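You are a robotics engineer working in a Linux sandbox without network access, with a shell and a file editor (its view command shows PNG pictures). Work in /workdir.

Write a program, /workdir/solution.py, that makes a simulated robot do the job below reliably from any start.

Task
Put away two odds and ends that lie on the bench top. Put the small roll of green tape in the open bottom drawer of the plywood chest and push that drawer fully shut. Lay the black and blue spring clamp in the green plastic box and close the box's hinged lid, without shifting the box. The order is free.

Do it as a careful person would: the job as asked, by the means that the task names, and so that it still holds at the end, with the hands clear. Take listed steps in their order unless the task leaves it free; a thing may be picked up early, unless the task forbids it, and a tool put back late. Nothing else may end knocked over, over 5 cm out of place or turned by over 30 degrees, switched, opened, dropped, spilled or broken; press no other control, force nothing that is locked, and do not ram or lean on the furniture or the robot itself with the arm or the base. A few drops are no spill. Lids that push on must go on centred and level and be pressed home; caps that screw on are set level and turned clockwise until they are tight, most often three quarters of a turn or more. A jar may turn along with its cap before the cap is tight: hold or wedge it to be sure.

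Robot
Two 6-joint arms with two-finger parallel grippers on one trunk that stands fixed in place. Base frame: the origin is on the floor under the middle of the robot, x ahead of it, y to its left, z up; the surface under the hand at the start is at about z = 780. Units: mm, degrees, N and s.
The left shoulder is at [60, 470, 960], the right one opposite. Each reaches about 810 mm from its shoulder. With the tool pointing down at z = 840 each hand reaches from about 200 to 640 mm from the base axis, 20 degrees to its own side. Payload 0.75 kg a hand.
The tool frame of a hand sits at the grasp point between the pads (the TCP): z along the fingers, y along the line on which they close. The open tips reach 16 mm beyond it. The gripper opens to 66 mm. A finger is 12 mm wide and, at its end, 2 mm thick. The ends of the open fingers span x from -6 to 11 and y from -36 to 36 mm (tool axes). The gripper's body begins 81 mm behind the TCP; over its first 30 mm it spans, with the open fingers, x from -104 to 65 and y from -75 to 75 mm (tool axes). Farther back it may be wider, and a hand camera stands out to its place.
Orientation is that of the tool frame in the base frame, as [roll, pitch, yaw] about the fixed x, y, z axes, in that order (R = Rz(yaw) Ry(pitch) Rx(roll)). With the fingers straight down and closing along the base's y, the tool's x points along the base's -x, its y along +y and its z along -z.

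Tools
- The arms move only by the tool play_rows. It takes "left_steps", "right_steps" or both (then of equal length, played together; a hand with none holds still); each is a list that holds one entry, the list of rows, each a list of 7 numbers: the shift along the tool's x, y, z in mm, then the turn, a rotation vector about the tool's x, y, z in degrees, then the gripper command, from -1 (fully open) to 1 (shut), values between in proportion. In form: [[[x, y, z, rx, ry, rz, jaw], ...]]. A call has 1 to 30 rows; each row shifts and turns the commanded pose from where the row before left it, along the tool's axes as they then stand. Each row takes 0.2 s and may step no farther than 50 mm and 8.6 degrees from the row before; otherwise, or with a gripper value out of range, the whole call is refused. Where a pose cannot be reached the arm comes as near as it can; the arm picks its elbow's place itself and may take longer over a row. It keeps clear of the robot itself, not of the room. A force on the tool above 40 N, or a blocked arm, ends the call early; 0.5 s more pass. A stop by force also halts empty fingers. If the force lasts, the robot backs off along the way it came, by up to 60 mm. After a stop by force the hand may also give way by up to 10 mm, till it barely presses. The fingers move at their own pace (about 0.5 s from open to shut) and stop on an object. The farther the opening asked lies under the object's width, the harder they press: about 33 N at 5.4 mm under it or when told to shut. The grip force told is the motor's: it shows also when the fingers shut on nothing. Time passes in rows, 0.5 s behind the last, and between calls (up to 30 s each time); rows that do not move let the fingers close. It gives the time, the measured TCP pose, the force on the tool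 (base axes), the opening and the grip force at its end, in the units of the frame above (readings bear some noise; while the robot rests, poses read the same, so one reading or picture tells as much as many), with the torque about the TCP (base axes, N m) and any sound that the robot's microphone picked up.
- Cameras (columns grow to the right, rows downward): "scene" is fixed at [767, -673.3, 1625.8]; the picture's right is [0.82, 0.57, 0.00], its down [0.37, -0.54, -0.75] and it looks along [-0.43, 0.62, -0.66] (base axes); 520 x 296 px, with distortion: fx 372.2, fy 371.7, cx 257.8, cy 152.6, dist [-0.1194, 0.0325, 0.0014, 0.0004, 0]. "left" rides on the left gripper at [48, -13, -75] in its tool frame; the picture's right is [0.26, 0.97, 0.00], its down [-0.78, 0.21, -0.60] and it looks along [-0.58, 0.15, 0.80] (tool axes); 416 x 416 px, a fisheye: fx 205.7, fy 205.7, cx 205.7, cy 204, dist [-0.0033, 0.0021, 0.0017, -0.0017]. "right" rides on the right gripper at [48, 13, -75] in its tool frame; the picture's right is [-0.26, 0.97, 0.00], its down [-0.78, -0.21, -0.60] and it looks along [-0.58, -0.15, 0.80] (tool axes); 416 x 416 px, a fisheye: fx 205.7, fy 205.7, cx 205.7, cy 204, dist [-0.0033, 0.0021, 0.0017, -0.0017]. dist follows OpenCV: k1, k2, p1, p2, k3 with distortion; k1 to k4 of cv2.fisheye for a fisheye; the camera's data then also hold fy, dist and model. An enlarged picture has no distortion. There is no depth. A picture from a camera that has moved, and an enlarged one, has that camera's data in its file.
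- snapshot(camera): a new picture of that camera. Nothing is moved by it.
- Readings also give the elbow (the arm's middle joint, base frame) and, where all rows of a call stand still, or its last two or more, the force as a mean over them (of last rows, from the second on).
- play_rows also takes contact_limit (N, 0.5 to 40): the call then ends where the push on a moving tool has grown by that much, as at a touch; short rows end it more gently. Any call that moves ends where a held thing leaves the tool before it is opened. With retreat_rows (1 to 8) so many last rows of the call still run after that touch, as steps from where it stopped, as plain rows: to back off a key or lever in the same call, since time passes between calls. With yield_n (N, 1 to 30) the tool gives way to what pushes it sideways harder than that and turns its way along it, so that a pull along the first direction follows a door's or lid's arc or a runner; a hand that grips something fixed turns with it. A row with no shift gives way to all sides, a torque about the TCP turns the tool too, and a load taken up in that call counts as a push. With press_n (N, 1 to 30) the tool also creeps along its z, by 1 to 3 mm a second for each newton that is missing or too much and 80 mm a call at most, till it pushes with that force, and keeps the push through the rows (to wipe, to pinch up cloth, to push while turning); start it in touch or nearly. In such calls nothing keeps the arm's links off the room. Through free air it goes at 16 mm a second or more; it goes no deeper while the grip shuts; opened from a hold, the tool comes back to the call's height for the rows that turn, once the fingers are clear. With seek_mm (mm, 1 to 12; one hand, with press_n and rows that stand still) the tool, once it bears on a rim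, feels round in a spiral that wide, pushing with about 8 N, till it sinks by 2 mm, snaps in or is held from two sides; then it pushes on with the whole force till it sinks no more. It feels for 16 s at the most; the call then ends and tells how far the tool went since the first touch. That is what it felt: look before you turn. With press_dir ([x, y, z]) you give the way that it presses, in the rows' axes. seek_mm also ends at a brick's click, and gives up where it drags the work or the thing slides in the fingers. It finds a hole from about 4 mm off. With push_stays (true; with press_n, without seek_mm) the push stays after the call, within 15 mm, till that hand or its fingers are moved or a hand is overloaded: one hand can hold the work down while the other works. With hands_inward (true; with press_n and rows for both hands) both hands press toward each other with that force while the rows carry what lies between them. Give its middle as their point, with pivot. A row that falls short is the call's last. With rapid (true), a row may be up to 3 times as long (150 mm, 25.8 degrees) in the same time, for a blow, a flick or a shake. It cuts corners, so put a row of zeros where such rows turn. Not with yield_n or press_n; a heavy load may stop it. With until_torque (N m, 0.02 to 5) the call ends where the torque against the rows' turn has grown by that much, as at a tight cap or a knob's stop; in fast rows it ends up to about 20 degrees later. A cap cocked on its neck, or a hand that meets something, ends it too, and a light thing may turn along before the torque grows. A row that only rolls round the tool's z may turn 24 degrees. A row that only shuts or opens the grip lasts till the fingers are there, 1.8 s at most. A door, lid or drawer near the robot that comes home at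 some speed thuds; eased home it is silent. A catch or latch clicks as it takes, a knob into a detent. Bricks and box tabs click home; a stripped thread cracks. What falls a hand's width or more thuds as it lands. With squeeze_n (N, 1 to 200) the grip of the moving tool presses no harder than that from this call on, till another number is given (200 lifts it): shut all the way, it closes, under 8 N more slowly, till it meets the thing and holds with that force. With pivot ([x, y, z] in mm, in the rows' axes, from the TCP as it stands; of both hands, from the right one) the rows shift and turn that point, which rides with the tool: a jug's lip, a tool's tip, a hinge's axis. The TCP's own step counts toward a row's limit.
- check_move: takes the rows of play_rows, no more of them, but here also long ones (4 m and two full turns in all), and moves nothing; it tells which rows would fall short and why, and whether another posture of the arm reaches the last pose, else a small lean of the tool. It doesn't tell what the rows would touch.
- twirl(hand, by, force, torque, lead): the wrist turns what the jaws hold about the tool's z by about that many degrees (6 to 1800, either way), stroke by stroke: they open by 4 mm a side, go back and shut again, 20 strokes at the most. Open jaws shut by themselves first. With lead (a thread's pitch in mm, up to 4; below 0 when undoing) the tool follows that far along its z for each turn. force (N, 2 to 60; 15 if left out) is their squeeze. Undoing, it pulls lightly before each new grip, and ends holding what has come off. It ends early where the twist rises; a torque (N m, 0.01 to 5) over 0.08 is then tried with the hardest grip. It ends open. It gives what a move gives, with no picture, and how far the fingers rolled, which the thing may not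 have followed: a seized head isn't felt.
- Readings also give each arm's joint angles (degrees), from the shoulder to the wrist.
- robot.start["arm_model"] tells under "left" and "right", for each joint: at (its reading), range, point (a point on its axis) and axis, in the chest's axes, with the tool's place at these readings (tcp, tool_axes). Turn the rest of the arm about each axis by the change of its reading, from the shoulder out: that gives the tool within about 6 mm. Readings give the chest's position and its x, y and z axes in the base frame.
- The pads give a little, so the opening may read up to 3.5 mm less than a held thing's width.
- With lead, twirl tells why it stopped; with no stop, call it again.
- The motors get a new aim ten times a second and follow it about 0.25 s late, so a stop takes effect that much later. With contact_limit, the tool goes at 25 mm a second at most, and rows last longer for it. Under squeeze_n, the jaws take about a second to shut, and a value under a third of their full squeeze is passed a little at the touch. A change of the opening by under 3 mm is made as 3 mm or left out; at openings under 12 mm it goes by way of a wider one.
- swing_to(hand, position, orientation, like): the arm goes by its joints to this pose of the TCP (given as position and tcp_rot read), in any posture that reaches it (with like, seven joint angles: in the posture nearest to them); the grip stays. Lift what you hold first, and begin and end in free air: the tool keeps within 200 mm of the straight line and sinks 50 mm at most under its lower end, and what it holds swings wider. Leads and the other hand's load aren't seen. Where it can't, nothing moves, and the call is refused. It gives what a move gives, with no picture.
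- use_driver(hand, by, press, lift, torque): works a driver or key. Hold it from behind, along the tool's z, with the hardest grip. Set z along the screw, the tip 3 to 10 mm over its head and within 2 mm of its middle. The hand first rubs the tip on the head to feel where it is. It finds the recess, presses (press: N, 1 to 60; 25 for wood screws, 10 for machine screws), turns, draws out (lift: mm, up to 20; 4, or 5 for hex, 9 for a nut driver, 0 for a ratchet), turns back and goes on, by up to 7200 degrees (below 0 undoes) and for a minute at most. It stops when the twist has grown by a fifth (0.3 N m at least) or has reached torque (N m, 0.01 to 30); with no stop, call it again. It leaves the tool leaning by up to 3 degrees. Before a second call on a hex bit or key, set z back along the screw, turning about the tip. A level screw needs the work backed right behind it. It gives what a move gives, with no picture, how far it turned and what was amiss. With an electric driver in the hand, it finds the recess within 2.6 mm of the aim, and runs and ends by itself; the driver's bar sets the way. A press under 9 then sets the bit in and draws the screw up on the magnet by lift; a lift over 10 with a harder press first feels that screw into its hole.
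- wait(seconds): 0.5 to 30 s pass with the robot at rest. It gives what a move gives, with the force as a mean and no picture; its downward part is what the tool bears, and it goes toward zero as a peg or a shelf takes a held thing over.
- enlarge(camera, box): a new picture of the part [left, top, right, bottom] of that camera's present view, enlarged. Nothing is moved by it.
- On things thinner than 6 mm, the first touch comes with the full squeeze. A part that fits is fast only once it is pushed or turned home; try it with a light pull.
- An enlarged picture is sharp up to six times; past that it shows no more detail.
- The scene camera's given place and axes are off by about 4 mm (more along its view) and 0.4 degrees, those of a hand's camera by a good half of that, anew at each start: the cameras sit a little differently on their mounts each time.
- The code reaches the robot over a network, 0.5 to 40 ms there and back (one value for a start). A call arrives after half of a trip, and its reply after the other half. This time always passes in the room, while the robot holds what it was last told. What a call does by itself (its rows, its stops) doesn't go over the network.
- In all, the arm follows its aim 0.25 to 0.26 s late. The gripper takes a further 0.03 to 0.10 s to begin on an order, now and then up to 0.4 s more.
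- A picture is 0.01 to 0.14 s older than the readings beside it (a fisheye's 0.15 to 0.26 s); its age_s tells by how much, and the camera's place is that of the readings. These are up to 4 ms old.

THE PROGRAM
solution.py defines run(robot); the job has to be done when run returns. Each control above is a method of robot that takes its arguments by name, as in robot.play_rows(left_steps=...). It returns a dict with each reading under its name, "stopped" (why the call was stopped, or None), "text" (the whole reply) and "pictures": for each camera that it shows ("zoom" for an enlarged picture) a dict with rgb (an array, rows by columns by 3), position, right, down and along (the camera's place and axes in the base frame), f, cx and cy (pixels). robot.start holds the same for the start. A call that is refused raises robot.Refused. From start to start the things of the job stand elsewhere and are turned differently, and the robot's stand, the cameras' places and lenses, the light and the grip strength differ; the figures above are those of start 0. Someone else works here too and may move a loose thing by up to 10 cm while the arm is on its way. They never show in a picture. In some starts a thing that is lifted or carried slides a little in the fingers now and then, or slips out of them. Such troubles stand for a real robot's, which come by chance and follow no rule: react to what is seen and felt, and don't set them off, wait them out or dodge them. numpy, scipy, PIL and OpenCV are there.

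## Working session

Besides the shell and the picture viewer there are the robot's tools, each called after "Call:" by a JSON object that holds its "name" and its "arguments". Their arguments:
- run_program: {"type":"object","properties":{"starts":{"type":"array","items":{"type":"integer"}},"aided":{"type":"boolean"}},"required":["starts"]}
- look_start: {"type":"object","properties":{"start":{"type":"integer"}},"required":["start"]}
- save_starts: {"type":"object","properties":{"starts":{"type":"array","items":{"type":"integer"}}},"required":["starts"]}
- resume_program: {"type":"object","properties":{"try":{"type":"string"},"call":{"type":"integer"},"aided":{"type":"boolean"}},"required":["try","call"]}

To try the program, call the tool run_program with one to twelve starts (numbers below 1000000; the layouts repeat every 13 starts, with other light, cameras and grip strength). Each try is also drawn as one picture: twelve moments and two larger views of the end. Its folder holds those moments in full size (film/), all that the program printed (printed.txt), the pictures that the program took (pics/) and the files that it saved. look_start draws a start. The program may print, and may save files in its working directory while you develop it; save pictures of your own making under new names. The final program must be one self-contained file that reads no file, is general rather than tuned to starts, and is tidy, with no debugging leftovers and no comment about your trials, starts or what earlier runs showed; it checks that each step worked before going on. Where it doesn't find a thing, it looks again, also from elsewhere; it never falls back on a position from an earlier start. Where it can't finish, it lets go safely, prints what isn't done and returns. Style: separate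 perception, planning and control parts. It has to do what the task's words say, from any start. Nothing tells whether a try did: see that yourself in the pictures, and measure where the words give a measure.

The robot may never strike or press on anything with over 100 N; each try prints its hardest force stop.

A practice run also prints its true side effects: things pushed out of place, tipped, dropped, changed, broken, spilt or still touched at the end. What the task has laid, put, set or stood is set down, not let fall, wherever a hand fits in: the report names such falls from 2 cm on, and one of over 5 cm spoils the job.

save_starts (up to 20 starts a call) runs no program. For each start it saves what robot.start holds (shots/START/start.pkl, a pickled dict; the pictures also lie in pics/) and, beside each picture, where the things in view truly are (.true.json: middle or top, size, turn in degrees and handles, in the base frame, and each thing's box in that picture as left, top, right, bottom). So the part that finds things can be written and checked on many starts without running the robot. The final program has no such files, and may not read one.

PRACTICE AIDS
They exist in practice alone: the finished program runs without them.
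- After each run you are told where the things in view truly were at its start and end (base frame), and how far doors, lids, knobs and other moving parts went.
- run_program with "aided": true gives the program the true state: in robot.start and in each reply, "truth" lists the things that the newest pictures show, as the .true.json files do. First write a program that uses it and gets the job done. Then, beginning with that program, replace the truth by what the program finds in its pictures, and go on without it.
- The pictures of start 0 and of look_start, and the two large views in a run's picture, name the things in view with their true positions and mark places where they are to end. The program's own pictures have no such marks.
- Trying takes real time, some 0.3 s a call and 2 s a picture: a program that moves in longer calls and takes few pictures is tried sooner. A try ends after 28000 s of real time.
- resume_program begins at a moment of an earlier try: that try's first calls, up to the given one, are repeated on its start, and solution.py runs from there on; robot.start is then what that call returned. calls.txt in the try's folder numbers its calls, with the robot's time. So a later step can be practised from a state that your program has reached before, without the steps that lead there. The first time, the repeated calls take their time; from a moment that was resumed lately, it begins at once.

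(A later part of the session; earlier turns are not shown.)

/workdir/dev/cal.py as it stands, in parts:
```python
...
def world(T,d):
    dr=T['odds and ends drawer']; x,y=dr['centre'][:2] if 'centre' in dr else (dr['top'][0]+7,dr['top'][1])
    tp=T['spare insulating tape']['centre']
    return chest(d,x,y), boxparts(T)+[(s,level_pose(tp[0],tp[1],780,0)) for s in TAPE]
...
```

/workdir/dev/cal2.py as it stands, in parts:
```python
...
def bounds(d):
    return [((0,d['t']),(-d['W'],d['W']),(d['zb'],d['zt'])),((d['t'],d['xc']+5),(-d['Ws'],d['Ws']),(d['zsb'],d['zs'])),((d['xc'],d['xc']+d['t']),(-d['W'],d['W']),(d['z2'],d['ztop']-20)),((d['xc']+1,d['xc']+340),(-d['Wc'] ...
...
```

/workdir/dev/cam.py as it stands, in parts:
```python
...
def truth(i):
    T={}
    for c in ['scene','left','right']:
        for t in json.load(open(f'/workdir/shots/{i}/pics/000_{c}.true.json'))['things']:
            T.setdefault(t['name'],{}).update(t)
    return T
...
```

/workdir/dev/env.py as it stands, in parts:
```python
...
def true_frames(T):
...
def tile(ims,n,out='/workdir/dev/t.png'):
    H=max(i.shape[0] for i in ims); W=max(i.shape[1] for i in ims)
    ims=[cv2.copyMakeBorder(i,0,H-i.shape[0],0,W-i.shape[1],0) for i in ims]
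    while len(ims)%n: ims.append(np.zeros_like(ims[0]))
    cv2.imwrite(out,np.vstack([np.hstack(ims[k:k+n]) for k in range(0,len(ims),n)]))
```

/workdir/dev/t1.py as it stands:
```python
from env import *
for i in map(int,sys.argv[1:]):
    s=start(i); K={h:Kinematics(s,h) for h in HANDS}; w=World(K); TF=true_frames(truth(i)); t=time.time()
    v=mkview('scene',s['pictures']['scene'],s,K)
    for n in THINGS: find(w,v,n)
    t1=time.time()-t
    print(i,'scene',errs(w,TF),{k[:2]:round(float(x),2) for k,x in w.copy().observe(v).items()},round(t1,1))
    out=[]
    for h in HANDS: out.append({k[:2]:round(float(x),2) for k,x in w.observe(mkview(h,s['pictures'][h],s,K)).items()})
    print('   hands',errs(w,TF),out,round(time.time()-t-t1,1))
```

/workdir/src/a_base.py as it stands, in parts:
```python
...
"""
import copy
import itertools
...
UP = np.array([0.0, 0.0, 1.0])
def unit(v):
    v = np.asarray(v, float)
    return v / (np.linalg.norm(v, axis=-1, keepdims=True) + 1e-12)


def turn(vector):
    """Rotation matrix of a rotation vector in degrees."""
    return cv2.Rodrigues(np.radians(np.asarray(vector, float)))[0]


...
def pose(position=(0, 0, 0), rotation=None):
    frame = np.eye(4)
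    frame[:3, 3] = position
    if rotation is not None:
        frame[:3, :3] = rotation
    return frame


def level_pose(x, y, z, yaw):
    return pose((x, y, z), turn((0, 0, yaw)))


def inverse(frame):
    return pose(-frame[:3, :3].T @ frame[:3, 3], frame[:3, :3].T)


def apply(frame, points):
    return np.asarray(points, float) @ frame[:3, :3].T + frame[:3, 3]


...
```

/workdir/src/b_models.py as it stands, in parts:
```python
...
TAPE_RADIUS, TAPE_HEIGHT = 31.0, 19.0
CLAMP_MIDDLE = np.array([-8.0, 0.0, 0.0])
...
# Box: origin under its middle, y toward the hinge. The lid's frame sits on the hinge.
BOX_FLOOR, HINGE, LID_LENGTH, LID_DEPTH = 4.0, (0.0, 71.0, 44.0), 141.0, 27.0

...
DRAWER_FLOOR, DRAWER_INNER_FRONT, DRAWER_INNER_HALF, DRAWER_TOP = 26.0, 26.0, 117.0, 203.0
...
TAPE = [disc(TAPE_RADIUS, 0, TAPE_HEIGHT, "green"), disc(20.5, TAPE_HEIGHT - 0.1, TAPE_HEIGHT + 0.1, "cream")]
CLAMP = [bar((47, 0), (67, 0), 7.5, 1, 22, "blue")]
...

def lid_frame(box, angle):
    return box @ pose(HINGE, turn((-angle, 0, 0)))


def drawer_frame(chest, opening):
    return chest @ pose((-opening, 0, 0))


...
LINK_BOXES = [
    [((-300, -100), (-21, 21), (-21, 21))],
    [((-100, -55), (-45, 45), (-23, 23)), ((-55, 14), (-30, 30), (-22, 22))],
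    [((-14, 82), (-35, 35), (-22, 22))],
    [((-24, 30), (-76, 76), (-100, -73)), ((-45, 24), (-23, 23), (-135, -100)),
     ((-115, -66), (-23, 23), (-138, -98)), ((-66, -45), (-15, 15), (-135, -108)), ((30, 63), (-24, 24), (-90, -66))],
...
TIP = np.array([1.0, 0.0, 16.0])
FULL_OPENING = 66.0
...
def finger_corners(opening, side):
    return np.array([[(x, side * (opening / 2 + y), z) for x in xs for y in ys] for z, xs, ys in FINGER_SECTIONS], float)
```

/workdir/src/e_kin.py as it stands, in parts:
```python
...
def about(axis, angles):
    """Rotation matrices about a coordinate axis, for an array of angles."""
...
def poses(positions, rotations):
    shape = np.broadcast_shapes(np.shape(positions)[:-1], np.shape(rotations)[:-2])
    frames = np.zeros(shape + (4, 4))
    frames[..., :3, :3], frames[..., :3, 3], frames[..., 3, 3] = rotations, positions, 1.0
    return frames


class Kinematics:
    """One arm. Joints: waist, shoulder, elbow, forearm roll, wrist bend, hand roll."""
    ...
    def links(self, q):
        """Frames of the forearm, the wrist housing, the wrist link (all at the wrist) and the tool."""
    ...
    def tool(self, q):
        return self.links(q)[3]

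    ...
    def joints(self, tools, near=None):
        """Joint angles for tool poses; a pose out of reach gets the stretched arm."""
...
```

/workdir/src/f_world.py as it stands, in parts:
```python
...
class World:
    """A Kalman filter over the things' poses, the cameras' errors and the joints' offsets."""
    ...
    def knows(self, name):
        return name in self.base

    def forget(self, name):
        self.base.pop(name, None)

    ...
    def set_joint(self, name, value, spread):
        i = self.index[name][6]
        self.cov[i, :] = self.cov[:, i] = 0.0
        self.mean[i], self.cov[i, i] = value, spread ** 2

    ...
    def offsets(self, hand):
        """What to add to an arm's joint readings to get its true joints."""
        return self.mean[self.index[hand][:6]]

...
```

```bash
cd /workdir
cat > src/g_room.py <<'E'
# --------------------------------------------------------------------------
# Planning: free space
# --------------------------------------------------------------------------

MOST_STRETCH = 592.0
AMPLE = 35.0
IDENTITY = np.eye(4)


def surface_points(bounds, spacing=20.0):
    axes = [np.linspace(low, high, int(np.ceil((high - low) / spacing)) + 1) for low, high in bounds]
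    grid = np.array(list(itertools.product(*axes)))
    return grid[np.any((grid == np.min(bounds, 1)) | (grid == np.max(bounds, 1)), axis=1)]


def finger_points(opening):
    sections = np.concatenate([finger_corners(opening, side) for side in (1, -1)], axis=1)
    return np.vstack([np.linspace(a, b, 3, endpoint=False).reshape(-1, 3) for a, b in zip(sections, sections[1:])])


def box_distance(points, halves):
    """Signed distance from boxes about the origin; the coordinates run along the second last axis."""
    beyond = np.abs(points) - halves
    return np.sqrt(np.sum(np.maximum(beyond, 0) ** 2, -2)) + np.minimum(beyond.max(-2), 0)


def softest(margins):
    """A smooth minimum that stops caring about margins beyond an ample one."""
    margins = np.stack(np.broadcast_arrays(*margins, AMPLE - 5))
    least = margins.min(0)
    return least - 4 * np.log(np.exp((least - margins) / 4).sum(0))


LINK_POINTS = [np.vstack([surface_points(bounds) for bounds in boxes]) for boxes in LINK_BOXES]
OUTLINES = {"tape": TAPE[0].corners[::2], "clamp": np.vstack([solid.corners[::4] for solid in CLAMP])}


class Room:
    """The boxes that an arm has to keep clear of; joints may override a lid's angle or a drawer's opening."""

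    def __init__(self, world, without=None, **joints):
        boxes = [("floor", IDENTITY, ((0, 1500), (-1500, 1500), (0, world.bench))),
                 ("robot", IDENTITY, ((-300, 180), (-620, 620), (0, 835)))]
        boxes += [("robot", IDENTITY, ((-30, 150), (y - 75, y + 75), (835, 1010))) for y in (470, -470)]
        for name in set(world.base) - {without}:
            frame = world.frame(name)
            joint = joints.get(name, world.joint(name))
            moving = {"box": lid_frame(frame, joint), "chest": drawer_frame(frame, joint)}.get(name)
            boxes += [(tag, moving if moves else frame, bounds) for tag, moves, bounds in HULLS[name]]
        boxes += self._unknown(world)
        self.tags = np.array([tag for tag, _, _ in boxes])
        self.backs = np.array([inverse(frame @ pose(np.mean(bounds, 1))) for _, frame, bounds in boxes], np.float32)
        self.halves = np.array([np.diff(bounds) / 2 for _, _, bounds in boxes], np.float32)

    @staticmethod
    def _unknown(world):
        """Heights kept free over the parts of the bench where other things may stand."""
        tall = (0, world.bench + 230)
        if not (world.knows("chest") and world.knows("box")):
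            back = 1400 if world.knows("chest") else 560
            return [("clutter", IDENTITY, ((230, 1500), (-1500, 1500), tall)),
                    ("clutter", IDENTITY, ((back, 1500), (-1500, 1500), (0, 1500)))]
        ys = [world.frame(name)[1, 3] for name in world.base]
        chest_y = world.frame("chest")[1, 3]
        sides = (-1500, min(*ys, chest_y - 250) - 165), (max(*ys, chest_y + 250) + 165, 1500)
        return [("clutter", IDENTITY, ((230, 1500), side, tall)) for side in sides]

    def distance(self, frames, points, touchable=()):
        """For each frame, the least distance of the points that it carries from the boxes."""
        kept = ~np.isin(self.tags, touchable)
        halves, points = self.halves[kept], points.astype(np.float32)
        local = self.backs[kept, :3] @ frames.reshape(-1, 1, 4, 4).astype(np.float32)
        middle = (points.min(0) + points.max(0)) / 2
        gaps = box_distance(local[..., :3] @ middle[:, None] + local[..., 3:], halves)[..., 0]
        gaps -= np.linalg.norm(points - middle, axis=1).max()
        i, j = np.nonzero(gaps < AMPLE + 10)
        gaps[i, j] = box_distance(local[i, j, :, :3] @ points.T + local[i, j, :, 3:], halves[j]).min(-1)
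        return gaps.min(1).reshape(frames.shape[:-2])

    def visible(self, eyes, targets):
        """For each eye and each target, whether the line between them is free."""
        solid = ~np.isin(self.tags, ("floor", "clutter", "item"))
        backs, halves = self.backs[solid, :3], self.halves[solid, :, 0]
        start = (np.einsum("bij,nj->nbi", backs[..., :3], eyes) + backs[..., 3])[:, None]
        span = np.einsum("bij,tj->tbi", backs[..., :3], targets) + backs[..., 3] - start + 1e-6
        a, b = (-halves - start) / span, (halves - start) / span
        enter, leave = np.minimum(a, b).max(-1), np.maximum(a, b).min(-1)
        return ~np.any((enter < leave) & (enter < 0.97) & (leave > 0), -1)


def best_of(merit, ranges, random, rough=None, tries=400, rounds=9):
    """The values within their ranges that an evolution search finds best; rough is a cheap first sieve."""
    low, high = np.transpose(ranges).astype(float)
    draws = random.uniform(low, high, (15 * tries if rough else tries, len(low)))
    if rough:
        draws = draws[np.argsort(-np.minimum(rough(draws), 8.0), kind="stable")[:tries]]
    values = merit(draws)
    for spread in np.geomspace(0.25, 0.02, rounds):
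        best = np.argsort(-values)[:12]
        changes = spread * (high - low) * random.standard_normal((tries // 3, len(low)))
        children = draws[random.choice(best, len(changes))] + changes * (random.random(changes.shape) < 0.5)
        children = np.clip(children, low, high)
        draws, values = np.vstack([draws[best], children]), np.concatenate([values[best], merit(children)])
    return draws[values.argmax()]


class Mover:
    """An arm in a room, with its fingers at some opening and perhaps a load (points in the tool's frame)."""

    def __init__(self, kinematics, room, opening, random, load=None):
        self.kinematics, self.room, self.random = kinematics, room, random
        self.fingers = finger_points(opening) if load is None else np.vstack([finger_points(opening), load])

    def posture_margin(self, tools):
        """How far the poses stay from the arm's limits, its full stretch and its straight wrist."""
        _, shoulder, elbow, forearm, bend, roll = np.moveaxis(self.kinematics.joints(tools), -1, 0)
        stretch = self.kinematics.stretch(tools)
        return np.min([0.8 * (MOST_STRETCH - stretch), stretch - 190, 2 * (68 - shoulder), 2 * (shoulder + 80), 172 - elbow,
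                       1.5 * (bend - 11), 1.5 * (124 - bend), 168 - np.abs(forearm), 168 - np.abs(roll)], axis=0)

    def clearance(self, q, touchable=()):
        """The arm's least distance from the room; the fingers and their load may meet what is touchable."""
        frames = self.kinematics.links(q)
        gaps = [self.room.distance(frame, points) for frame, points in zip(frames, LINK_POINTS)]
        return np.min([*gaps, self.room.distance(frames[3], self.fingers, touchable)], axis=0)

    def margin(self, tools, touchable=()):
        return np.minimum(self.posture_margin(tools), self.clearance(self.kinematics.joints(tools), touchable))

    def way_up(self, tool, height):
        """Tool poses that climb from a tight place till the TCP is at that height."""
        way, step = [tool], np.array([0.0, 0.0, 14.0, 0.0, 0.0, 0.0])
        while way[-1][2, 3] < height and len(way) < 30:
            steps = step * [0.7, 0.7, 0, 0.7, 0.7, 0.7] + [0, 0, 13, 0, 0, 0]
            steps = steps + self.random.standard_normal((200, 6)) * [4, 4, 2, 1.8, 1.8, 1.8]
            tools = self._stepped(way[-1], steps)
            merit = softest([self.posture_margin(tools), self.clearance(self.kinematics.joints(tools), ("floor",))])
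            merit += 0.1 * steps[:, 2] - np.square(steps) @ [0.004, 0.004, 0, 0.02, 0.02, 0.02]
            step = steps[np.argsort(-merit)[:8]].mean(0)
            way.append(self._stepped(way[-1], step))
        return np.array(way)

    @staticmethod
    def _stepped(tool, steps):
        return poses(tool[:3, 3] + steps[..., :3], Rotation.from_rotvec(steps[..., 3:], degrees=True).as_matrix() @ tool[:3, :3])

    def route(self, start, goal):
        """Joint waypoints from start to goal, and by how much they miss the clearance wanted on the way."""
        ends = self.clearance(np.array([start, goal])) - 2
        places = self.kinematics.tool([start, goal])[:, :3, 3]

        def lack(paths):
            q = np.concatenate([np.linspace(paths[:, k], paths[:, k + 1], 36 // (paths.shape[1] + 1), axis=1)[:, 1:]
                                for k in range(paths.shape[1] - 1)], axis=1)
            gone = np.linalg.norm(self.kinematics.tool(q)[..., None, :3, 3] - places, axis=-1)
            wanted = np.minimum(AMPLE - 5, np.min(ends + 0.25 * gone, -1))
            return np.maximum(wanted - self.clearance(q), 0).max(1)

        def through(offsets):
            vias = np.linspace(start, goal, offsets.shape[1] // 6 + 2)[1:-1] + offsets.reshape(len(offsets), -1, 6)
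            vias = np.clip(vias, (-170, -80, 42, -165, 20, -165), (170, 60, 160, 165, 120, 165))
            return np.concatenate([np.tile(start, (len(vias), 1, 1)), vias, np.tile(goal, (len(vias), 1, 1))], axis=1)

        def merit(offsets):
            paths = through(offsets)
            return -lack(paths) - 0.04 * np.linalg.norm(np.diff(paths, axis=1) * [2, 2, 1.5, 0.6, 1, 0.4], axis=2).sum(1)

        path = np.array([[start, goal]])
        for count in (1, 2):
            if lack(path)[0] > 4:
                ranges = [(-25, 25), (-50, 10), (-25, 40), (-30, 30), (-35, 35), (-50, 50)] * count
                other = through(best_of(merit, ranges, self.random, tries=90, rounds=7)[None])
                path = min(path, other, key=lambda p: lack(p)[0])
        return path[0], lack(path)[0]


E
python - <<'E'
p='/workdir/src/b_models.py'; s=open(p).read()
s=s.replace('''

def lid_frame(box, angle):''','''
# Boxes round each thing for planning: what it is, whether it moves with the lid or drawer, its bounds.
HULLS = {
    "tape": [("item", False, ((-29, 29), (-29, 29), (0, TAPE_HEIGHT)))],
    "clamp": [("item", False, ((-85, -20), (-46, 46), (0, 23))), ("item", False, ((-20, 68), (-28, 28), (0, 23)))],
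    "box": [("lid", True, ((-105, 105), (-144, 0), (-2, LID_DEPTH))), ("lid", True, ((-36, 36), (-146, -138), (-12, 0)))]
    + [("rim", False, ((-105, 105), ys, (0, 43))) for ys in ((-70, -61), (61, 72))]
    + [("rim", False, (xs, (-69, 69), (0, 43))) for xs in ((-105, -97), (97, 105))],
    "chest": [("face", False, ((0, 391), (-149, 149), (0, 640))), ("face", True, ((0, 13), (-131, 131), (15, DRAWER_TOP))),
              ("face", True, ((13, DRAWER_INNER_FRONT), (-131, 131), (15, 190))),
              ("floor", True, ((0, 300), (-131, 131), (0, DRAWER_FLOOR))), ("handle", True, ((-35, 0), (-64, 64), (127, 143)))]
    + [("face", True, ((13, 300), ys, (15, 190))) for ys in ((-131, -DRAWER_INNER_HALF), (DRAWER_INNER_HALF, 131))]
    + [("handle", False, ((-38, 0), (-66, 66), zs)) for zs in ((298, 324), (432, 460))]
    + [("floor", False, ((-245, 391), ys, (0, 100))) for ys in ((-1000, -149), (149, 1000))],
}


def lid_frame(box, angle):''')
open(p,'w').write(s)
E
cat > src/h_plan.py <<'E'
# --------------------------------------------------------------------------
# Planning: grasps, places to set things down, pushes and looks
# --------------------------------------------------------------------------

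DOWNWARD = np.diag([1.0, -1.0, -1.0])
# Finger openings for taking a thing and for letting it go, and the widths that mean it is held.
APPROACH_OPENING = {"tape": 36.0, "clamp": FULL_OPENING}
RELEASE_OPENING = {"tape": 27.0, "clamp": 64.0}
HELD_WIDTHS = {"tape": (7.0, 24.0), "clamp": (38.0, 60.0)}
# Ranges of a grasp's values: turn about the upright, tilt along the pads, lean across them, side.
GRASP_RANGES = {"tape": [(-180, 180), (-16, 16), (-5, 5), (-1, 1)], "clamp": [(-2, 2), (-32, 32), (-6, 6), (-1, 2)]}
TIP_GAP, HOVER = 5.0, 65.0
CAMERA_PLACE, CAMERA_GAZE = np.array([48.0, 0.0, -75.0]), unit([-0.27, 0.0, 0.96])

Plan = collections.namedtuple("Plan", "margin merit hand poses")


def leaning(yaw, tilt_x, tilt_y):
    """Rotations that turn about the upright and then lean about the level axes."""
    return about(0, tilt_x) @ about(1, tilt_y) @ about(2, yaw)


def grasps(name, values):
    """Tool poses in the thing's frame, and what speaks against each.

    The tape is pinched by its wall, the clamp across both arms between the pivot and the jaws."""
    yaw, tilt, lean, side = values.T
    if name == "tape":
        point = about(2, yaw)[..., 1] * np.where(side > 0, 23.0, -23.0)[:, None] + 12 * UP
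        cost = 0.02 * tilt ** 2 + 0.15 * lean ** 2
    else:
        point = np.array([22.0, 0.0, 12.0])
        cost = 0.006 * tilt ** 2 + 0.15 * lean ** 2 + 0.5 * yaw ** 2 + 6 * (side < 0)
        yaw = yaw + 180 * (side < 0)
    rotations = about(2, yaw) @ about(0, lean) @ about(1, tilt) @ DOWNWARD
    tips = finger_points(APPROACH_OPENING[name])[:8] - TIP
    depth = (12 + (rotations[:, 2] @ tips.T).min(1) - TIP_GAP) / -rotations[:, 2, 2]
    return poses(point + depth[:, None] * rotations[..., 2] - rotations @ TIP, rotations), cost


def resting(name, places, rotations):
    """Frames in which the thing's lowest point comes to the height of the places."""
    lowest = (rotations[:, 2] @ OUTLINES[name].T).min(1)
    return poses(places - lowest[:, None] * UP, rotations)


class InDrawer:
    """Places for the tape on the bare part of the drawer's floor."""

    def __init__(self, world, floor_map):
        self.frame, self.floor_map = drawer_frame(world.frame("chest"), world.joint("chest")), floor_map
        self.holder, self.clear_height = "chest", world.bench + DRAWER_TOP + 55
        self.ranges = [(DRAWER_INNER_FRONT + 38, world.joint("chest") - 45), (-78, 78), (-180, 180), (-14, 14), (-14, 14)]

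    def rests(self, values):
        x, y, yaw, tilt_x, tilt_y = values.T
        frames = resting("tape", np.stack([x, y, np.full_like(x, DRAWER_FLOOR)], 1), leaning(yaw, tilt_x, tilt_y))
        return self.frame @ frames, self.floor_map.room_at(x, y) - TAPE_RADIUS, 0.025 * (tilt_x ** 2 + tilt_y ** 2)


class InBox:
    """Places for the clamp lengthwise on the box's floor."""

    def __init__(self, world):
        self.frame = world.frame("box")
        self.holder, self.clear_height = "box", world.bench + 115
        self.ranges = [(-9, 9), (-6, 6), (-1, 1), (-9, 9), (-6, 6)]

    def rests(self, values):
        x, y, way, tilt_x, tilt_y = values.T
        rotations = leaning(180.0 * (way < 0), tilt_x, tilt_y)
        places = np.stack([x, y, np.full_like(x, BOX_FLOOR)], 1) - rotations @ CLAMP_MIDDLE
        cost = 0.05 * tilt_x ** 2 + 0.15 * tilt_y ** 2 + 0.04 * (x ** 2 + y ** 2)
        return self.frame @ resting("clamp", places, rotations), np.full_like(x, AMPLE), cost


class OnBench:
    """Bare places in front of the chest from which a hand can take a thing on."""

    def __init__(self, world, name, taker, floor_map):
        self.name, self.taker, self.floor_map = name, world.kinematics[taker], floor_map
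        self.room, self.bench = Room(world, without=name), world.bench
        self.holder, self.clear_height = None, world.bench + 85
        self.ranges = [(230, 520), (-300, 300), (-180, 180), (-4, 4), (-4, 4)]

    def rests(self, values):
        x, y, yaw, tilt_x, tilt_y = values.T
        places = np.stack([x, y, np.full_like(x, self.bench)], 1)
        frames = resting(self.name, places, leaning(yaw, tilt_x, tilt_y))
        outline = OUTLINES[self.name] @ np.swapaxes(frames[:, :3, :3], 1, 2) + frames[:, None, :3, 3]
        bare = self.floor_map.room_at(outline[..., 0], outline[..., 1]).min(1)
        elbow_room = self.room.distance(poses(places, np.eye(3)), np.outer([30, 110], UP), ("floor",)) - 55
        away = places + 215 * UP - self.taker.shoulder
        leaned = 35 if self.name == "tape" else 70 * np.abs(np.sum(unit(away) * frames[:, :3, 0], 1))
        reach = 0.5 * (MOST_STRETCH - 15 + leaned - np.linalg.norm(away, axis=1))
        return frames, np.min([bare, elbow_room, reach], axis=0), 0.15 * (tilt_x ** 2 + tilt_y ** 2)


def raised(tools, heights):
    """The poses lifted by each of the heights, along a new last axis of the array of poses."""
    return tools[..., None, :, :] + np.multiply.outer(heights, pose(UP) - IDENTITY)


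class Planner:
    """Chooses hands and poses from what the world holds."""

    def __init__(self, world):
        self.world = world
        self.random = np.random.default_rng(1)

    def mover(self, hand, opening, held=None, grasp=None, without=None, **joints):
        load = None if grasp is None else apply(inverse(grasp), OUTLINES[held])
        return Mover(self.world.kinematics[hand], Room(self.world, held or without, **joints), opening, self.random, load)

    def _best(self, hand, ranges, judge, rough, **effort):
        """The plan for the best values; judge gives margins, costs and poses for rows of values."""
        def merit(values):
            margins, cost, _ = judge(values)
            return softest(margins) - cost
        best = best_of(merit, ranges, self.random, rough, **effort)[None]
        margins, _, found = judge(best)
        return Plan(float(np.min(margins)), float(merit(best)[0]), hand, found[0])

    def transfer(self, hand, name, goal, grasp=None, anywhere=False):
        """A grasp (tool in the thing's frame) and a resting frame in the goal, chosen together.

        With a given grasp, or with anywhere, only the setting down has to fit."""
        taking = self.mover(hand, APPROACH_OPENING[name], without=name)
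        leaving = self.mover(hand, RELEASE_OPENING[name], without=name)

        def stances(values):
            grips, cost = grasps(name, values[:, :4]) if grasp is None else (np.tile(grasp, (len(values), 1, 1)), 0.0)
            frames, room, rest_cost = goal.rests(values[:, 4:])
            tools = [(leaving, raised(frames @ grips, [0, 35]))]
            if grasp is None and not anywhere:
                tools.append((taking, raised(self.world.frame(name) @ grips, [0, HOVER])))
            return grips, frames, tools, room, cost + rest_cost

        def rough(values):
            _, _, tools, room, _ = stances(values)
            return np.min([room] + [mover.posture_margin(t).min(1) for mover, t in tools], axis=0)

        def judge(values):
            grips, frames, tools, room, cost = stances(values)
            margins = [room, leaving.room.distance(frames, OUTLINES[name], ("floor",)) + 3]
            for mover, t in tools:
                margins += [mover.posture_margin(t).min(1), mover.clearance(mover.kinematics.joints(t), ("floor",)).min(1)]
            return margins, cost, np.stack([grips, frames], 1)

        return self._best(hand, GRASP_RANGES[name] + goal.ranges, judge, rough, tries=500, rounds=12)

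    def _stroke(self, hand, ranges, stances, movers, touchable):
        """The best row of poses, one for each mover; from the second on the fingers may meet what is touchable."""
        def rough(values):
            return movers[0].posture_margin(stances(values)[0]).min(1)

        def judge(values):
            tools, cost = stances(values)
            q = movers[0].kinematics.joints(tools)
            gaps = [mover.clearance(q[:, k], touchable if k else ()) for k, mover in enumerate(movers)]
            smooth = 60 - np.abs(np.diff(q, axis=1)).max((1, 2))
            return [movers[0].posture_margin(tools).min(1), smooth, gaps[0] + 5, np.min(gaps[1:], axis=0)], cost, tools

        return self._best(hand, ranges, judge, rough, tries=300, rounds=10)

    def drawer_push(self, hand):
        """Poses that bring the shut fingers' tips before the drawer's front and on to the chest's face."""
        chest, opening = self.world.frame("chest"), self.world.joint("chest")
        openings = np.append(opening + 28, np.linspace(opening, 0, 6))
        share = np.append(0, np.linspace(0, 1, 6))

        def stances(values):
            y, z = values.T[:2, :, None]
            pitch, yaw, roll = (a[:, None] + share * (b - a)[:, None] for a, b in zip(values.T[2:5], values.T[5:8]))
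            rotations = about(2, yaw) @ about(1, pitch + 90) @ about(2, roll)
            tips = np.stack(np.broadcast_arrays(-openings, y, z), -1)
            tools = chest @ poses(tips - rotations @ TIP, rotations)
            cost = 0.003 * (pitch ** 2 + yaw ** 2)[:, -1] + 0.002 * (pitch ** 2 + yaw ** 2)[:, 0]
            cost += 0.002 * (roll[:, -1] - roll[:, 0]) ** 2 + 0.0003 * (z[:, 0] - 165) ** 2
            return tools, cost + 0.15 * np.maximum(self.world.kinematics[hand].stretch(tools[:, -1]) - 520, 0)

        turns = [(-5, 62), (-50, 50), (-180, 180)]
        movers = [self.mover(hand, 0.0, chest=min(o, opening)) for o in openings]
        return self._stroke(hand, [(-108, 108), (90, DRAWER_TOP - 22)] + 2 * turns, stances, movers, ("face",))

    def lid_push(self, hand):
        """Poses that lead the shut fingers' tips down behind the lid, over its arc and on to its front part."""
        box, angle = self.world.frame("box"), self.world.joint("box")
        angles = np.append(angle + 14, np.linspace(angle, 0, 7))
        share = np.append(0, np.linspace(0, 1, 7))
        lids = np.array([lid_frame(box, a) for a in angles])

        def stances(values):
            x, tilt_x, tilt_y, yaw = (a[:, None] + share * (b - a)[:, None] for a, b in zip(values.T[:4], values.T[4:]))
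            rotations = leaning(values.T[3, :, None] + share * values.T[7, :, None], tilt_x, tilt_y) @ DOWNWARD
            tips = lids[:, :3, :3] @ [0, -LID_PRESS, LID_DEPTH] + lids[:, :3, 3] + x[..., None] * box[:3, 0]
            tools = poses(tips - rotations @ TIP, rotations)
            tilt = tilt_x ** 2 + tilt_y ** 2
            cost = 0.012 * tilt[:, -1] + 0.003 * tilt[:, 0] + 0.005 * x[:, -1] ** 2 + 0.0005 * x[:, 0] ** 2
            cost += 0.001 * values.T[7] ** 2
            return tools, cost + 0.15 * np.maximum(self.world.kinematics[hand].stretch(tools[:, -1]) - 530, 0)

        ranges = [(-70, 70), (-45, 45), (-45, 45), (-180, 180), (-25, 25), (-30, 30), (-30, 30), (-45, 45)]
        movers = [self.mover(hand, 0.0, box=min(a, angle)) for a in angles]
        return self._stroke(hand, ranges, stances, movers, ("lid",))

    def viewpoint(self, hand, targets, near, distance=260.0):
        """A pose in free air, not far from the joints near, from which the hand's camera sees the targets."""
        mover = self.mover(hand, FULL_OPENING)
        middle = np.mean(targets, axis=0)
        to_gaze = turn(np.degrees(np.cross(CAMERA_GAZE, UP)))

        def stances(values):
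            tilt_x, tilt_y, yaw, reach, aside_x, aside_y = values.T
            sight = leaning(yaw, tilt_x, tilt_y) @ DOWNWARD
            rotations = sight @ leaning(0.0, aside_x, aside_y) @ to_gaze
            eyes = middle - reach[:, None] * sight[..., 2]
            return poses(eyes - rotations @ CAMERA_PLACE, rotations), eyes

        def judge(values):
            tools, eyes = stances(values)
            q = mover.kinematics.joints(tools)
            ahead = np.einsum("nti,ni->nt", unit(targets - eyes[:, None]), tools[:, :3, :3] @ CAMERA_GAZE)
            seen = mover.room.visible(eyes, targets) * np.clip((ahead - 0.75) / 0.15, 0, 1)
            cost = 60 * (1 - seen.mean(1)) + 0.04 * np.abs(values[:, 3] - distance) + 0.04 * np.abs(q - near).max(1)
            return [mover.posture_margin(tools) + 8, mover.clearance(q) - 10], cost + 0.08 * np.hypot(*values.T[:2]), tools

        ranges = [(-60, 60), (-60, 60), (-180, 180), (distance - 60, distance + 260), (-22, 22), (-22, 22)]
        return self._best(hand, ranges, judge, lambda values: mover.posture_margin(stances(values)[0]), tries=300)


E
sed -i 's/^import copy$/import collections\nimport copy/' src/a_base.py
sed -i 's/^BOX_FLOOR, HINGE, LID_LENGTH, LID_DEPTH = 4.0, (0.0, 71.0, 44.0), 141.0, 27.0/BOX_FLOOR, HINGE, LID_PRESS, LID_DEPTH = 4.0, (0.0, 71.0, 44.0), 116.0, 27.0/' src/b_models.py
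cat > dev/t6.py <<'E'
from env import *
class Fake:
    def __init__(s,f): s.room_at=f
def desc(K,T):
    q=K.joints(T); return f'tilt{np.degrees(np.arccos(-T[2,2])):.0f} d{K.stretch(T):.0f} q{q.round()}'
for i in map(int,sys.argv[2:]):
    s=start(i); K={h:Kinematics(s,h) for h in HANDS}; w=World(K); TF=true_frames(truth(i))
    for m in TF: w.put(m,*TF[m])
    P=Planner(w); print('start',i,{n:TF[n][0][:2,3].round() for n in TF})
    def show(tag,f):
        for h in HANDS:
            t=time.time(); p=f(h); 
            if p.margin>-15: print(f'  {tag} {h[0]} margin {p.margin:.0f} merit {p.merit:.0f} {time.time()-t:.1f}s',end=' '); yield h,p
    if 't' in sys.argv[1]:
        goal=InDrawer(w,Fake(lambda x,y:y+45))
        for h,p in show('tape',lambda h:P.transfer(h,'tape',goal)):
            G,F=p.poses; print(desc(K[h],w.frame('tape')@G),'|',desc(K[h],F@G),apply(inverse(goal.frame),F[:3,3]).round(),f'land{np.degrees(np.arccos(F[2,2])):.0f}',end=' ')
            m=P.mover(h,27,'tape',G); t=time.time(); way=m.way_up(F@G,goal.clear_height); print('way',len(way),m.margin(way,('floor',)).min().round(),f'{time.time()-t:.1f}s')
    w.forget('tape')
    if 'd' in sys.argv[1]:
        for h,p in show('drawer',P.drawer_push): print(apply(inverse(w.frame('chest')),p.poses[-1][:3,3]).round(),desc(K[h],p.poses[0]),'|',desc(K[h],p.poses[-1]))
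    w.set_joint('chest',0,1)
    if 'c' in sys.argv[1]:
        goal=InBox(w)
        for h,p in show('clamp',lambda h:P.transfer(h,'clamp',goal)):
            G,F=p.poses; print(desc(K[h],w.frame('clamp')@G),'|',desc(K[h],F@G),f'land{np.degrees(np.arccos(F[2,2])):.0f}',end=' ')
            m=P.mover(h,64,'clamp',G); way=m.way_up(F@G,goal.clear_height); print('way',len(way),m.margin(way,('floor',)).min().round())
    w.forget('clamp')
    if 'l' in sys.argv[1]:
        for h,p in show('lid',P.lid_push): print(desc(K[h],p.poses[0]),'|',desc(K[h],p.poses[-1]))
E
cd dev; export OMP_NUM_THREADS=1; python t6.py tdcl 0 1 3
```

```text
start 0 {'chest': array([754., 100.]), 'box': array([382., -88.]), 'tape': array([330., 228.]), 'clamp': array([341., 108.])}
  tape l margin -3 merit -4 0.5s tilt1 d369 q[-39.  21. 116.   0.  42.  20.] | tilt2 d577 q[-31.  54.  47.   2.  78. -31.] [64. 59. 27.] land1 way 16 -3.0 0.1s
  drawer l margin 31 merit 22 0.4s [-16. 103. 181.] tilt90 d329 q[ -55.   22.  126.  121.   72. -119.] | tilt85 d545 q[-28.  51.  63. 124.  32. -98.]
  clamp l margin 8 merit 1 0.4s tilt21 d433 q[-64.  31. 100.  28.  50. -94.] | tilt22 d575 q[-52.  57.  48. -18.  61.  75.] land6 way 7 8.0
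  clamp r margin 9 merit -0 0.5s tilt26 d573 q[ 73.  58.  49. -24.  60.  71.] | tilt24 d388 q[ 48.  24. 112.  12.  22. -24.] land4 way 7 9.0
  lid l margin -6 merit -23 0.4s tilt54 d591 q[-54.  59.  36.  21.  34. 127.] | tilt21 d530 q[-62.  40.  69.   1.  49. 140.]
  lid r margin 25 merit 19 0.4s tilt35 d553 q[ 20.  41.  60.  34.  88. -45.] | tilt4 d493 q[55. 31. 83.  1. 62. -1.]
start 1 {'chest': array([754., 100.]), 'box': array([ 370., -125.]), 'tape': array([314., 324.]), 'clamp': array([310., 157.])}
  tape l margin -3 merit -4 0.5s tilt1 d309 q[-27.  13. 130.   1.  37.  42.] | tilt2 d578 q[-31.  55.  46.   1.  78. -31.] [64. 55. 27.] land2 way 16 -3.0 0.1s
  drawer l margin 32 merit 22 0.4s [-16. 108. 183.] tilt83 d316 q[ -52.   16.  128.  122.   62. -119.] | tilt86 d545 q[ -28.   51.   63.  122.   33. -112.]
  clamp l margin 4 merit -6 0.4s tilt32 d320 q[-34.  19. 127. -61.  32. 116.] | tilt34 d582 q[-51.  61.  43. -34.  61.  75.] land2 way 8 4.0
  clamp r margin -7 merit -15 0.6s tilt32 d585 q[ 67.  63.  41.  10.  45. 159.] | tilt32 d546 q[ 50.  51.  63.  -7.  97. -16.] land0 way 7 5.0
  lid l margin 22 merit -9 0.3s tilt32 d489 q[-80.  27.  84.  29.  48. 106.] | tilt38 d563 q[-61.  51.  54.  14.  38. 131.]
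  lid r margin 29 merit 22 0.4s tilt35 d464 q[ 83.  23.  91. -35.  76.  27.] | tilt1 d497 q[ 43.  32.  81.   0.  68. -25.]
start 3 {'chest': array([ 754., -150.]), 'box': array([ 322., -224.]), 'tape': array([340., 180.]), 'clamp': array([445.,  45.])}
  tape l margin -10 merit -29 0.6s tilt16 d472 q[-45.  36.  89.  -8.  70. -36.] | tilt35 d602 q[-49.  70.  24.  13.  54. 128.] [64. 78. 32.] land20 way 16 -8.0 0.1s
  drawer r margin 15 merit 2 0.5s [-16.   6. 183.] tilt59 d482 q[ 59.  28.  86. -63.  72.   8.] | tilt83 d562 q[  30.   54.   55. -123.   21.   34.]
  lid r margin 30 merit 23 0.3s tilt28 d511 q[ 16.  29.  76.  22.  93. -51.] | tilt2 d367 q[ 51.  10. 117.  -2.  55.  -4.]
```

```bash
cd /workdir/dev; export OMP_NUM_THREADS=1; cat > t7.py <<'E'
from env import *
s=start(0); K={h:Kinematics(s,h) for h in HANDS}; rng=np.random.default_rng(0)
for cx,cy,h in ((754,100,'left'),(754,200,'left'),(804,200,'left'),(754,-150,'right')):
    w=World(K); w.put('chest',level_pose(cx,cy,780,0),260); w.put('box',level_pose(350,-400*K[h].side,780,0),0); P=Planner(w); m=P.mover(h,27)
    D=drawer_frame(w.frame('chest'),260)
    def tools(v): return D@poses(np.stack([v[:,0],v[:,1],v[:,0]*0+26+21],1),leaning(v[:,2],v[:,3],v[:,4])@DOWNWARD)
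    for maxt in (15,22,30,40):
        res=[]
        for k in range(4):
            f=lambda v: m.margin(tools(v),('floor',))-np.maximum(0,np.hypot(v[:,3],v[:,4])-maxt)
            b=best_of(f,[(40,230),(-100,100),(-180,180),(-maxt,maxt),(-maxt,maxt)],rng,lambda v:m.posture_margin(tools(v)),tries=3000,rounds=10)[None]
            res.append((f(b)[0],b[0]))
        f0,b=max(res,key=lambda r:r[0]); T=tools(b[None])[0]; q=K[h].joints(T)
        print(cx,cy,maxt,[round(r[0]) for r in res],b.round(),'d',K[h].stretch(T).round(),q.round(),'tool up',T[2,:3].round(2)*100,[m.room.distance(f,p).round() for f,p in zip(K[h].links(q),LINK_POINTS)])
E
python t7.py
```

```text
754 100 15 [2, 2, 2, 2] [ 113.   58. -180.    0.  -15.] d 588.0 [-32.  59.  39.   9.  69. -34.] tool up [-26.   0. -97.] [np.float32(33.0), np.float32(16.0), np.float32(10.0), np.float32(2.0)]
754 100 22 [4, 5, 5, 5] [120.  17. 180. -12. -19.] d 585.0 [-33.  59.  41.   1.  58. -35.] tool up [-31. -20. -93.] [np.float32(32.0), np.float32(13.0), np.float32(8.0), np.float32(5.0)]
754 100 30 [9, 9, 9, 9] [124.   1. 180. -20. -19.] d 580.0 [-32.  58.  45.  -8.  51. -31.] tool up [-31. -35. -88.] [np.float32(29.0), np.float32(9.0), np.float32(9.0), np.float32(9.0)]
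754 100 40 [8, 9, 9, 9] [124.   1. 180. -20. -19.] d 580.0 [-32.  58.  45.  -8.  51. -31.] tool up [-31. -35. -89.] [np.float32(29.0), np.float32(9.0), np.float32(9.0), np.float32(9.0)]
754 200 15 [18, 18, 18, 18] [127.  11. 180.  -7. -13.] d 569.0 [-25.  53.  52.  -0.  61. -25.] tool up [-23. -12. -97.] [np.float32(41.0), np.float32(29.0), np.float32(31.0), np.float32(18.0)]
754 200 22 [23, 24, 24, 24] [ 138.   -3. -180.  -12.  -18.] d 562.0 [-25.  52.  55.  -4.  51. -25.] tool up [-31. -22. -93.] [np.float32(39.0), np.float32(24.0), np.float32(28.0), np.float32(24.0)]
754 200 30 [24, 23, 24, 24] [ 138.   -5. -180.  -13.  -18.] d 562.0 [-24.  52.  55.  -5.  51. -24.] tool up [-31. -23. -93.] [np.float32(39.0), np.float32(24.0), np.float32(28.0), np.float32(24.0)]
754 200 40 [24, 24, 24, 24] [138.  -5. 180. -14. -18.] d 562.0 [-24.  52.  55.  -6.  51. -24.] tool up [-30. -24. -92.] [np.float32(38.0), np.float32(24.0), np.float32(29.0), np.float32(24.0)]
804 200 15 [2, 2, 2, 2] [113.  58. 180.   0. -15.] d 588.0 [-21.  59.  39.   6.  68. -23.] tool up [-26.   0. -97.] [np.float32(40.0), np.float32(18.0), np.float32(14.0), np.float32(2.0)]
804 200 22 [6, 6, 6, 6] [124.  22. 180.  -7. -21.] d 584.0 [-23.  58.  42.   2.  57. -25.] tool up [-36. -12. -93.] [np.float32(43.0), np.float32(11.0), np.float32(9.0), np.float32(7.0)]
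804 200 30 [9, 9, 9, 9] [127.   9. 180. -14. -22.] d 580.0 [-22.  58.  45.  -5.  52. -22.] tool up [-36. -24. -90.] [np.float32(42.0), np.float32(9.0), np.float32(10.0), np.float32(9.0)]
804 200 40 [9, 8, 9, 9] [ 128.   10. -180.  -14.  -22.] d 580.0 [-22.  58.  45.  -5.  52. -23.] tool up [-37. -24. -90.] [np.float32(42.0), np.float32(9.0), np.float32(9.0), np.float32(9.0)]
754 -150 15 [10, 10, 10, 10] [118. -20. 180.   7. -13.] d 580.0 [29. 56. 45. -1. 64. 30.] tool up [-23.  12. -97.] [np.float32(37.0), np.float32(24.0), np.float32(20.0), np.float32(10.0)]
754 -150 22 [15, 15, 15, 15] [131.  -8. 180.  10. -19.] d 573.0 [29. 55. 49. -1. 54. 31.] tool up [-33.  18. -93.] [np.float32(36.0), np.float32(17.0), np.float32(16.0), np.float32(15.0)]
754 -150 30 [17, 17, 17, 16] [ 132.    2. -180.   16.  -19.] d 571.0 [28. 54. 51.  6. 51. 28.] tool up [-31.  28. -91.] [np.float32(33.0), np.float32(17.0), np.float32(18.0), np.float32(17.0)]
754 -150 40 [17, 17, 17, 17] [ 132.    2. -180.   16.  -19.] d 570.0 [28. 54. 51.  6. 51. 28.] tool up [-31.  28. -91.] [np.float32(34.0), np.float32(17.0), np.float32(18.0), np.float32(17.0)]
```

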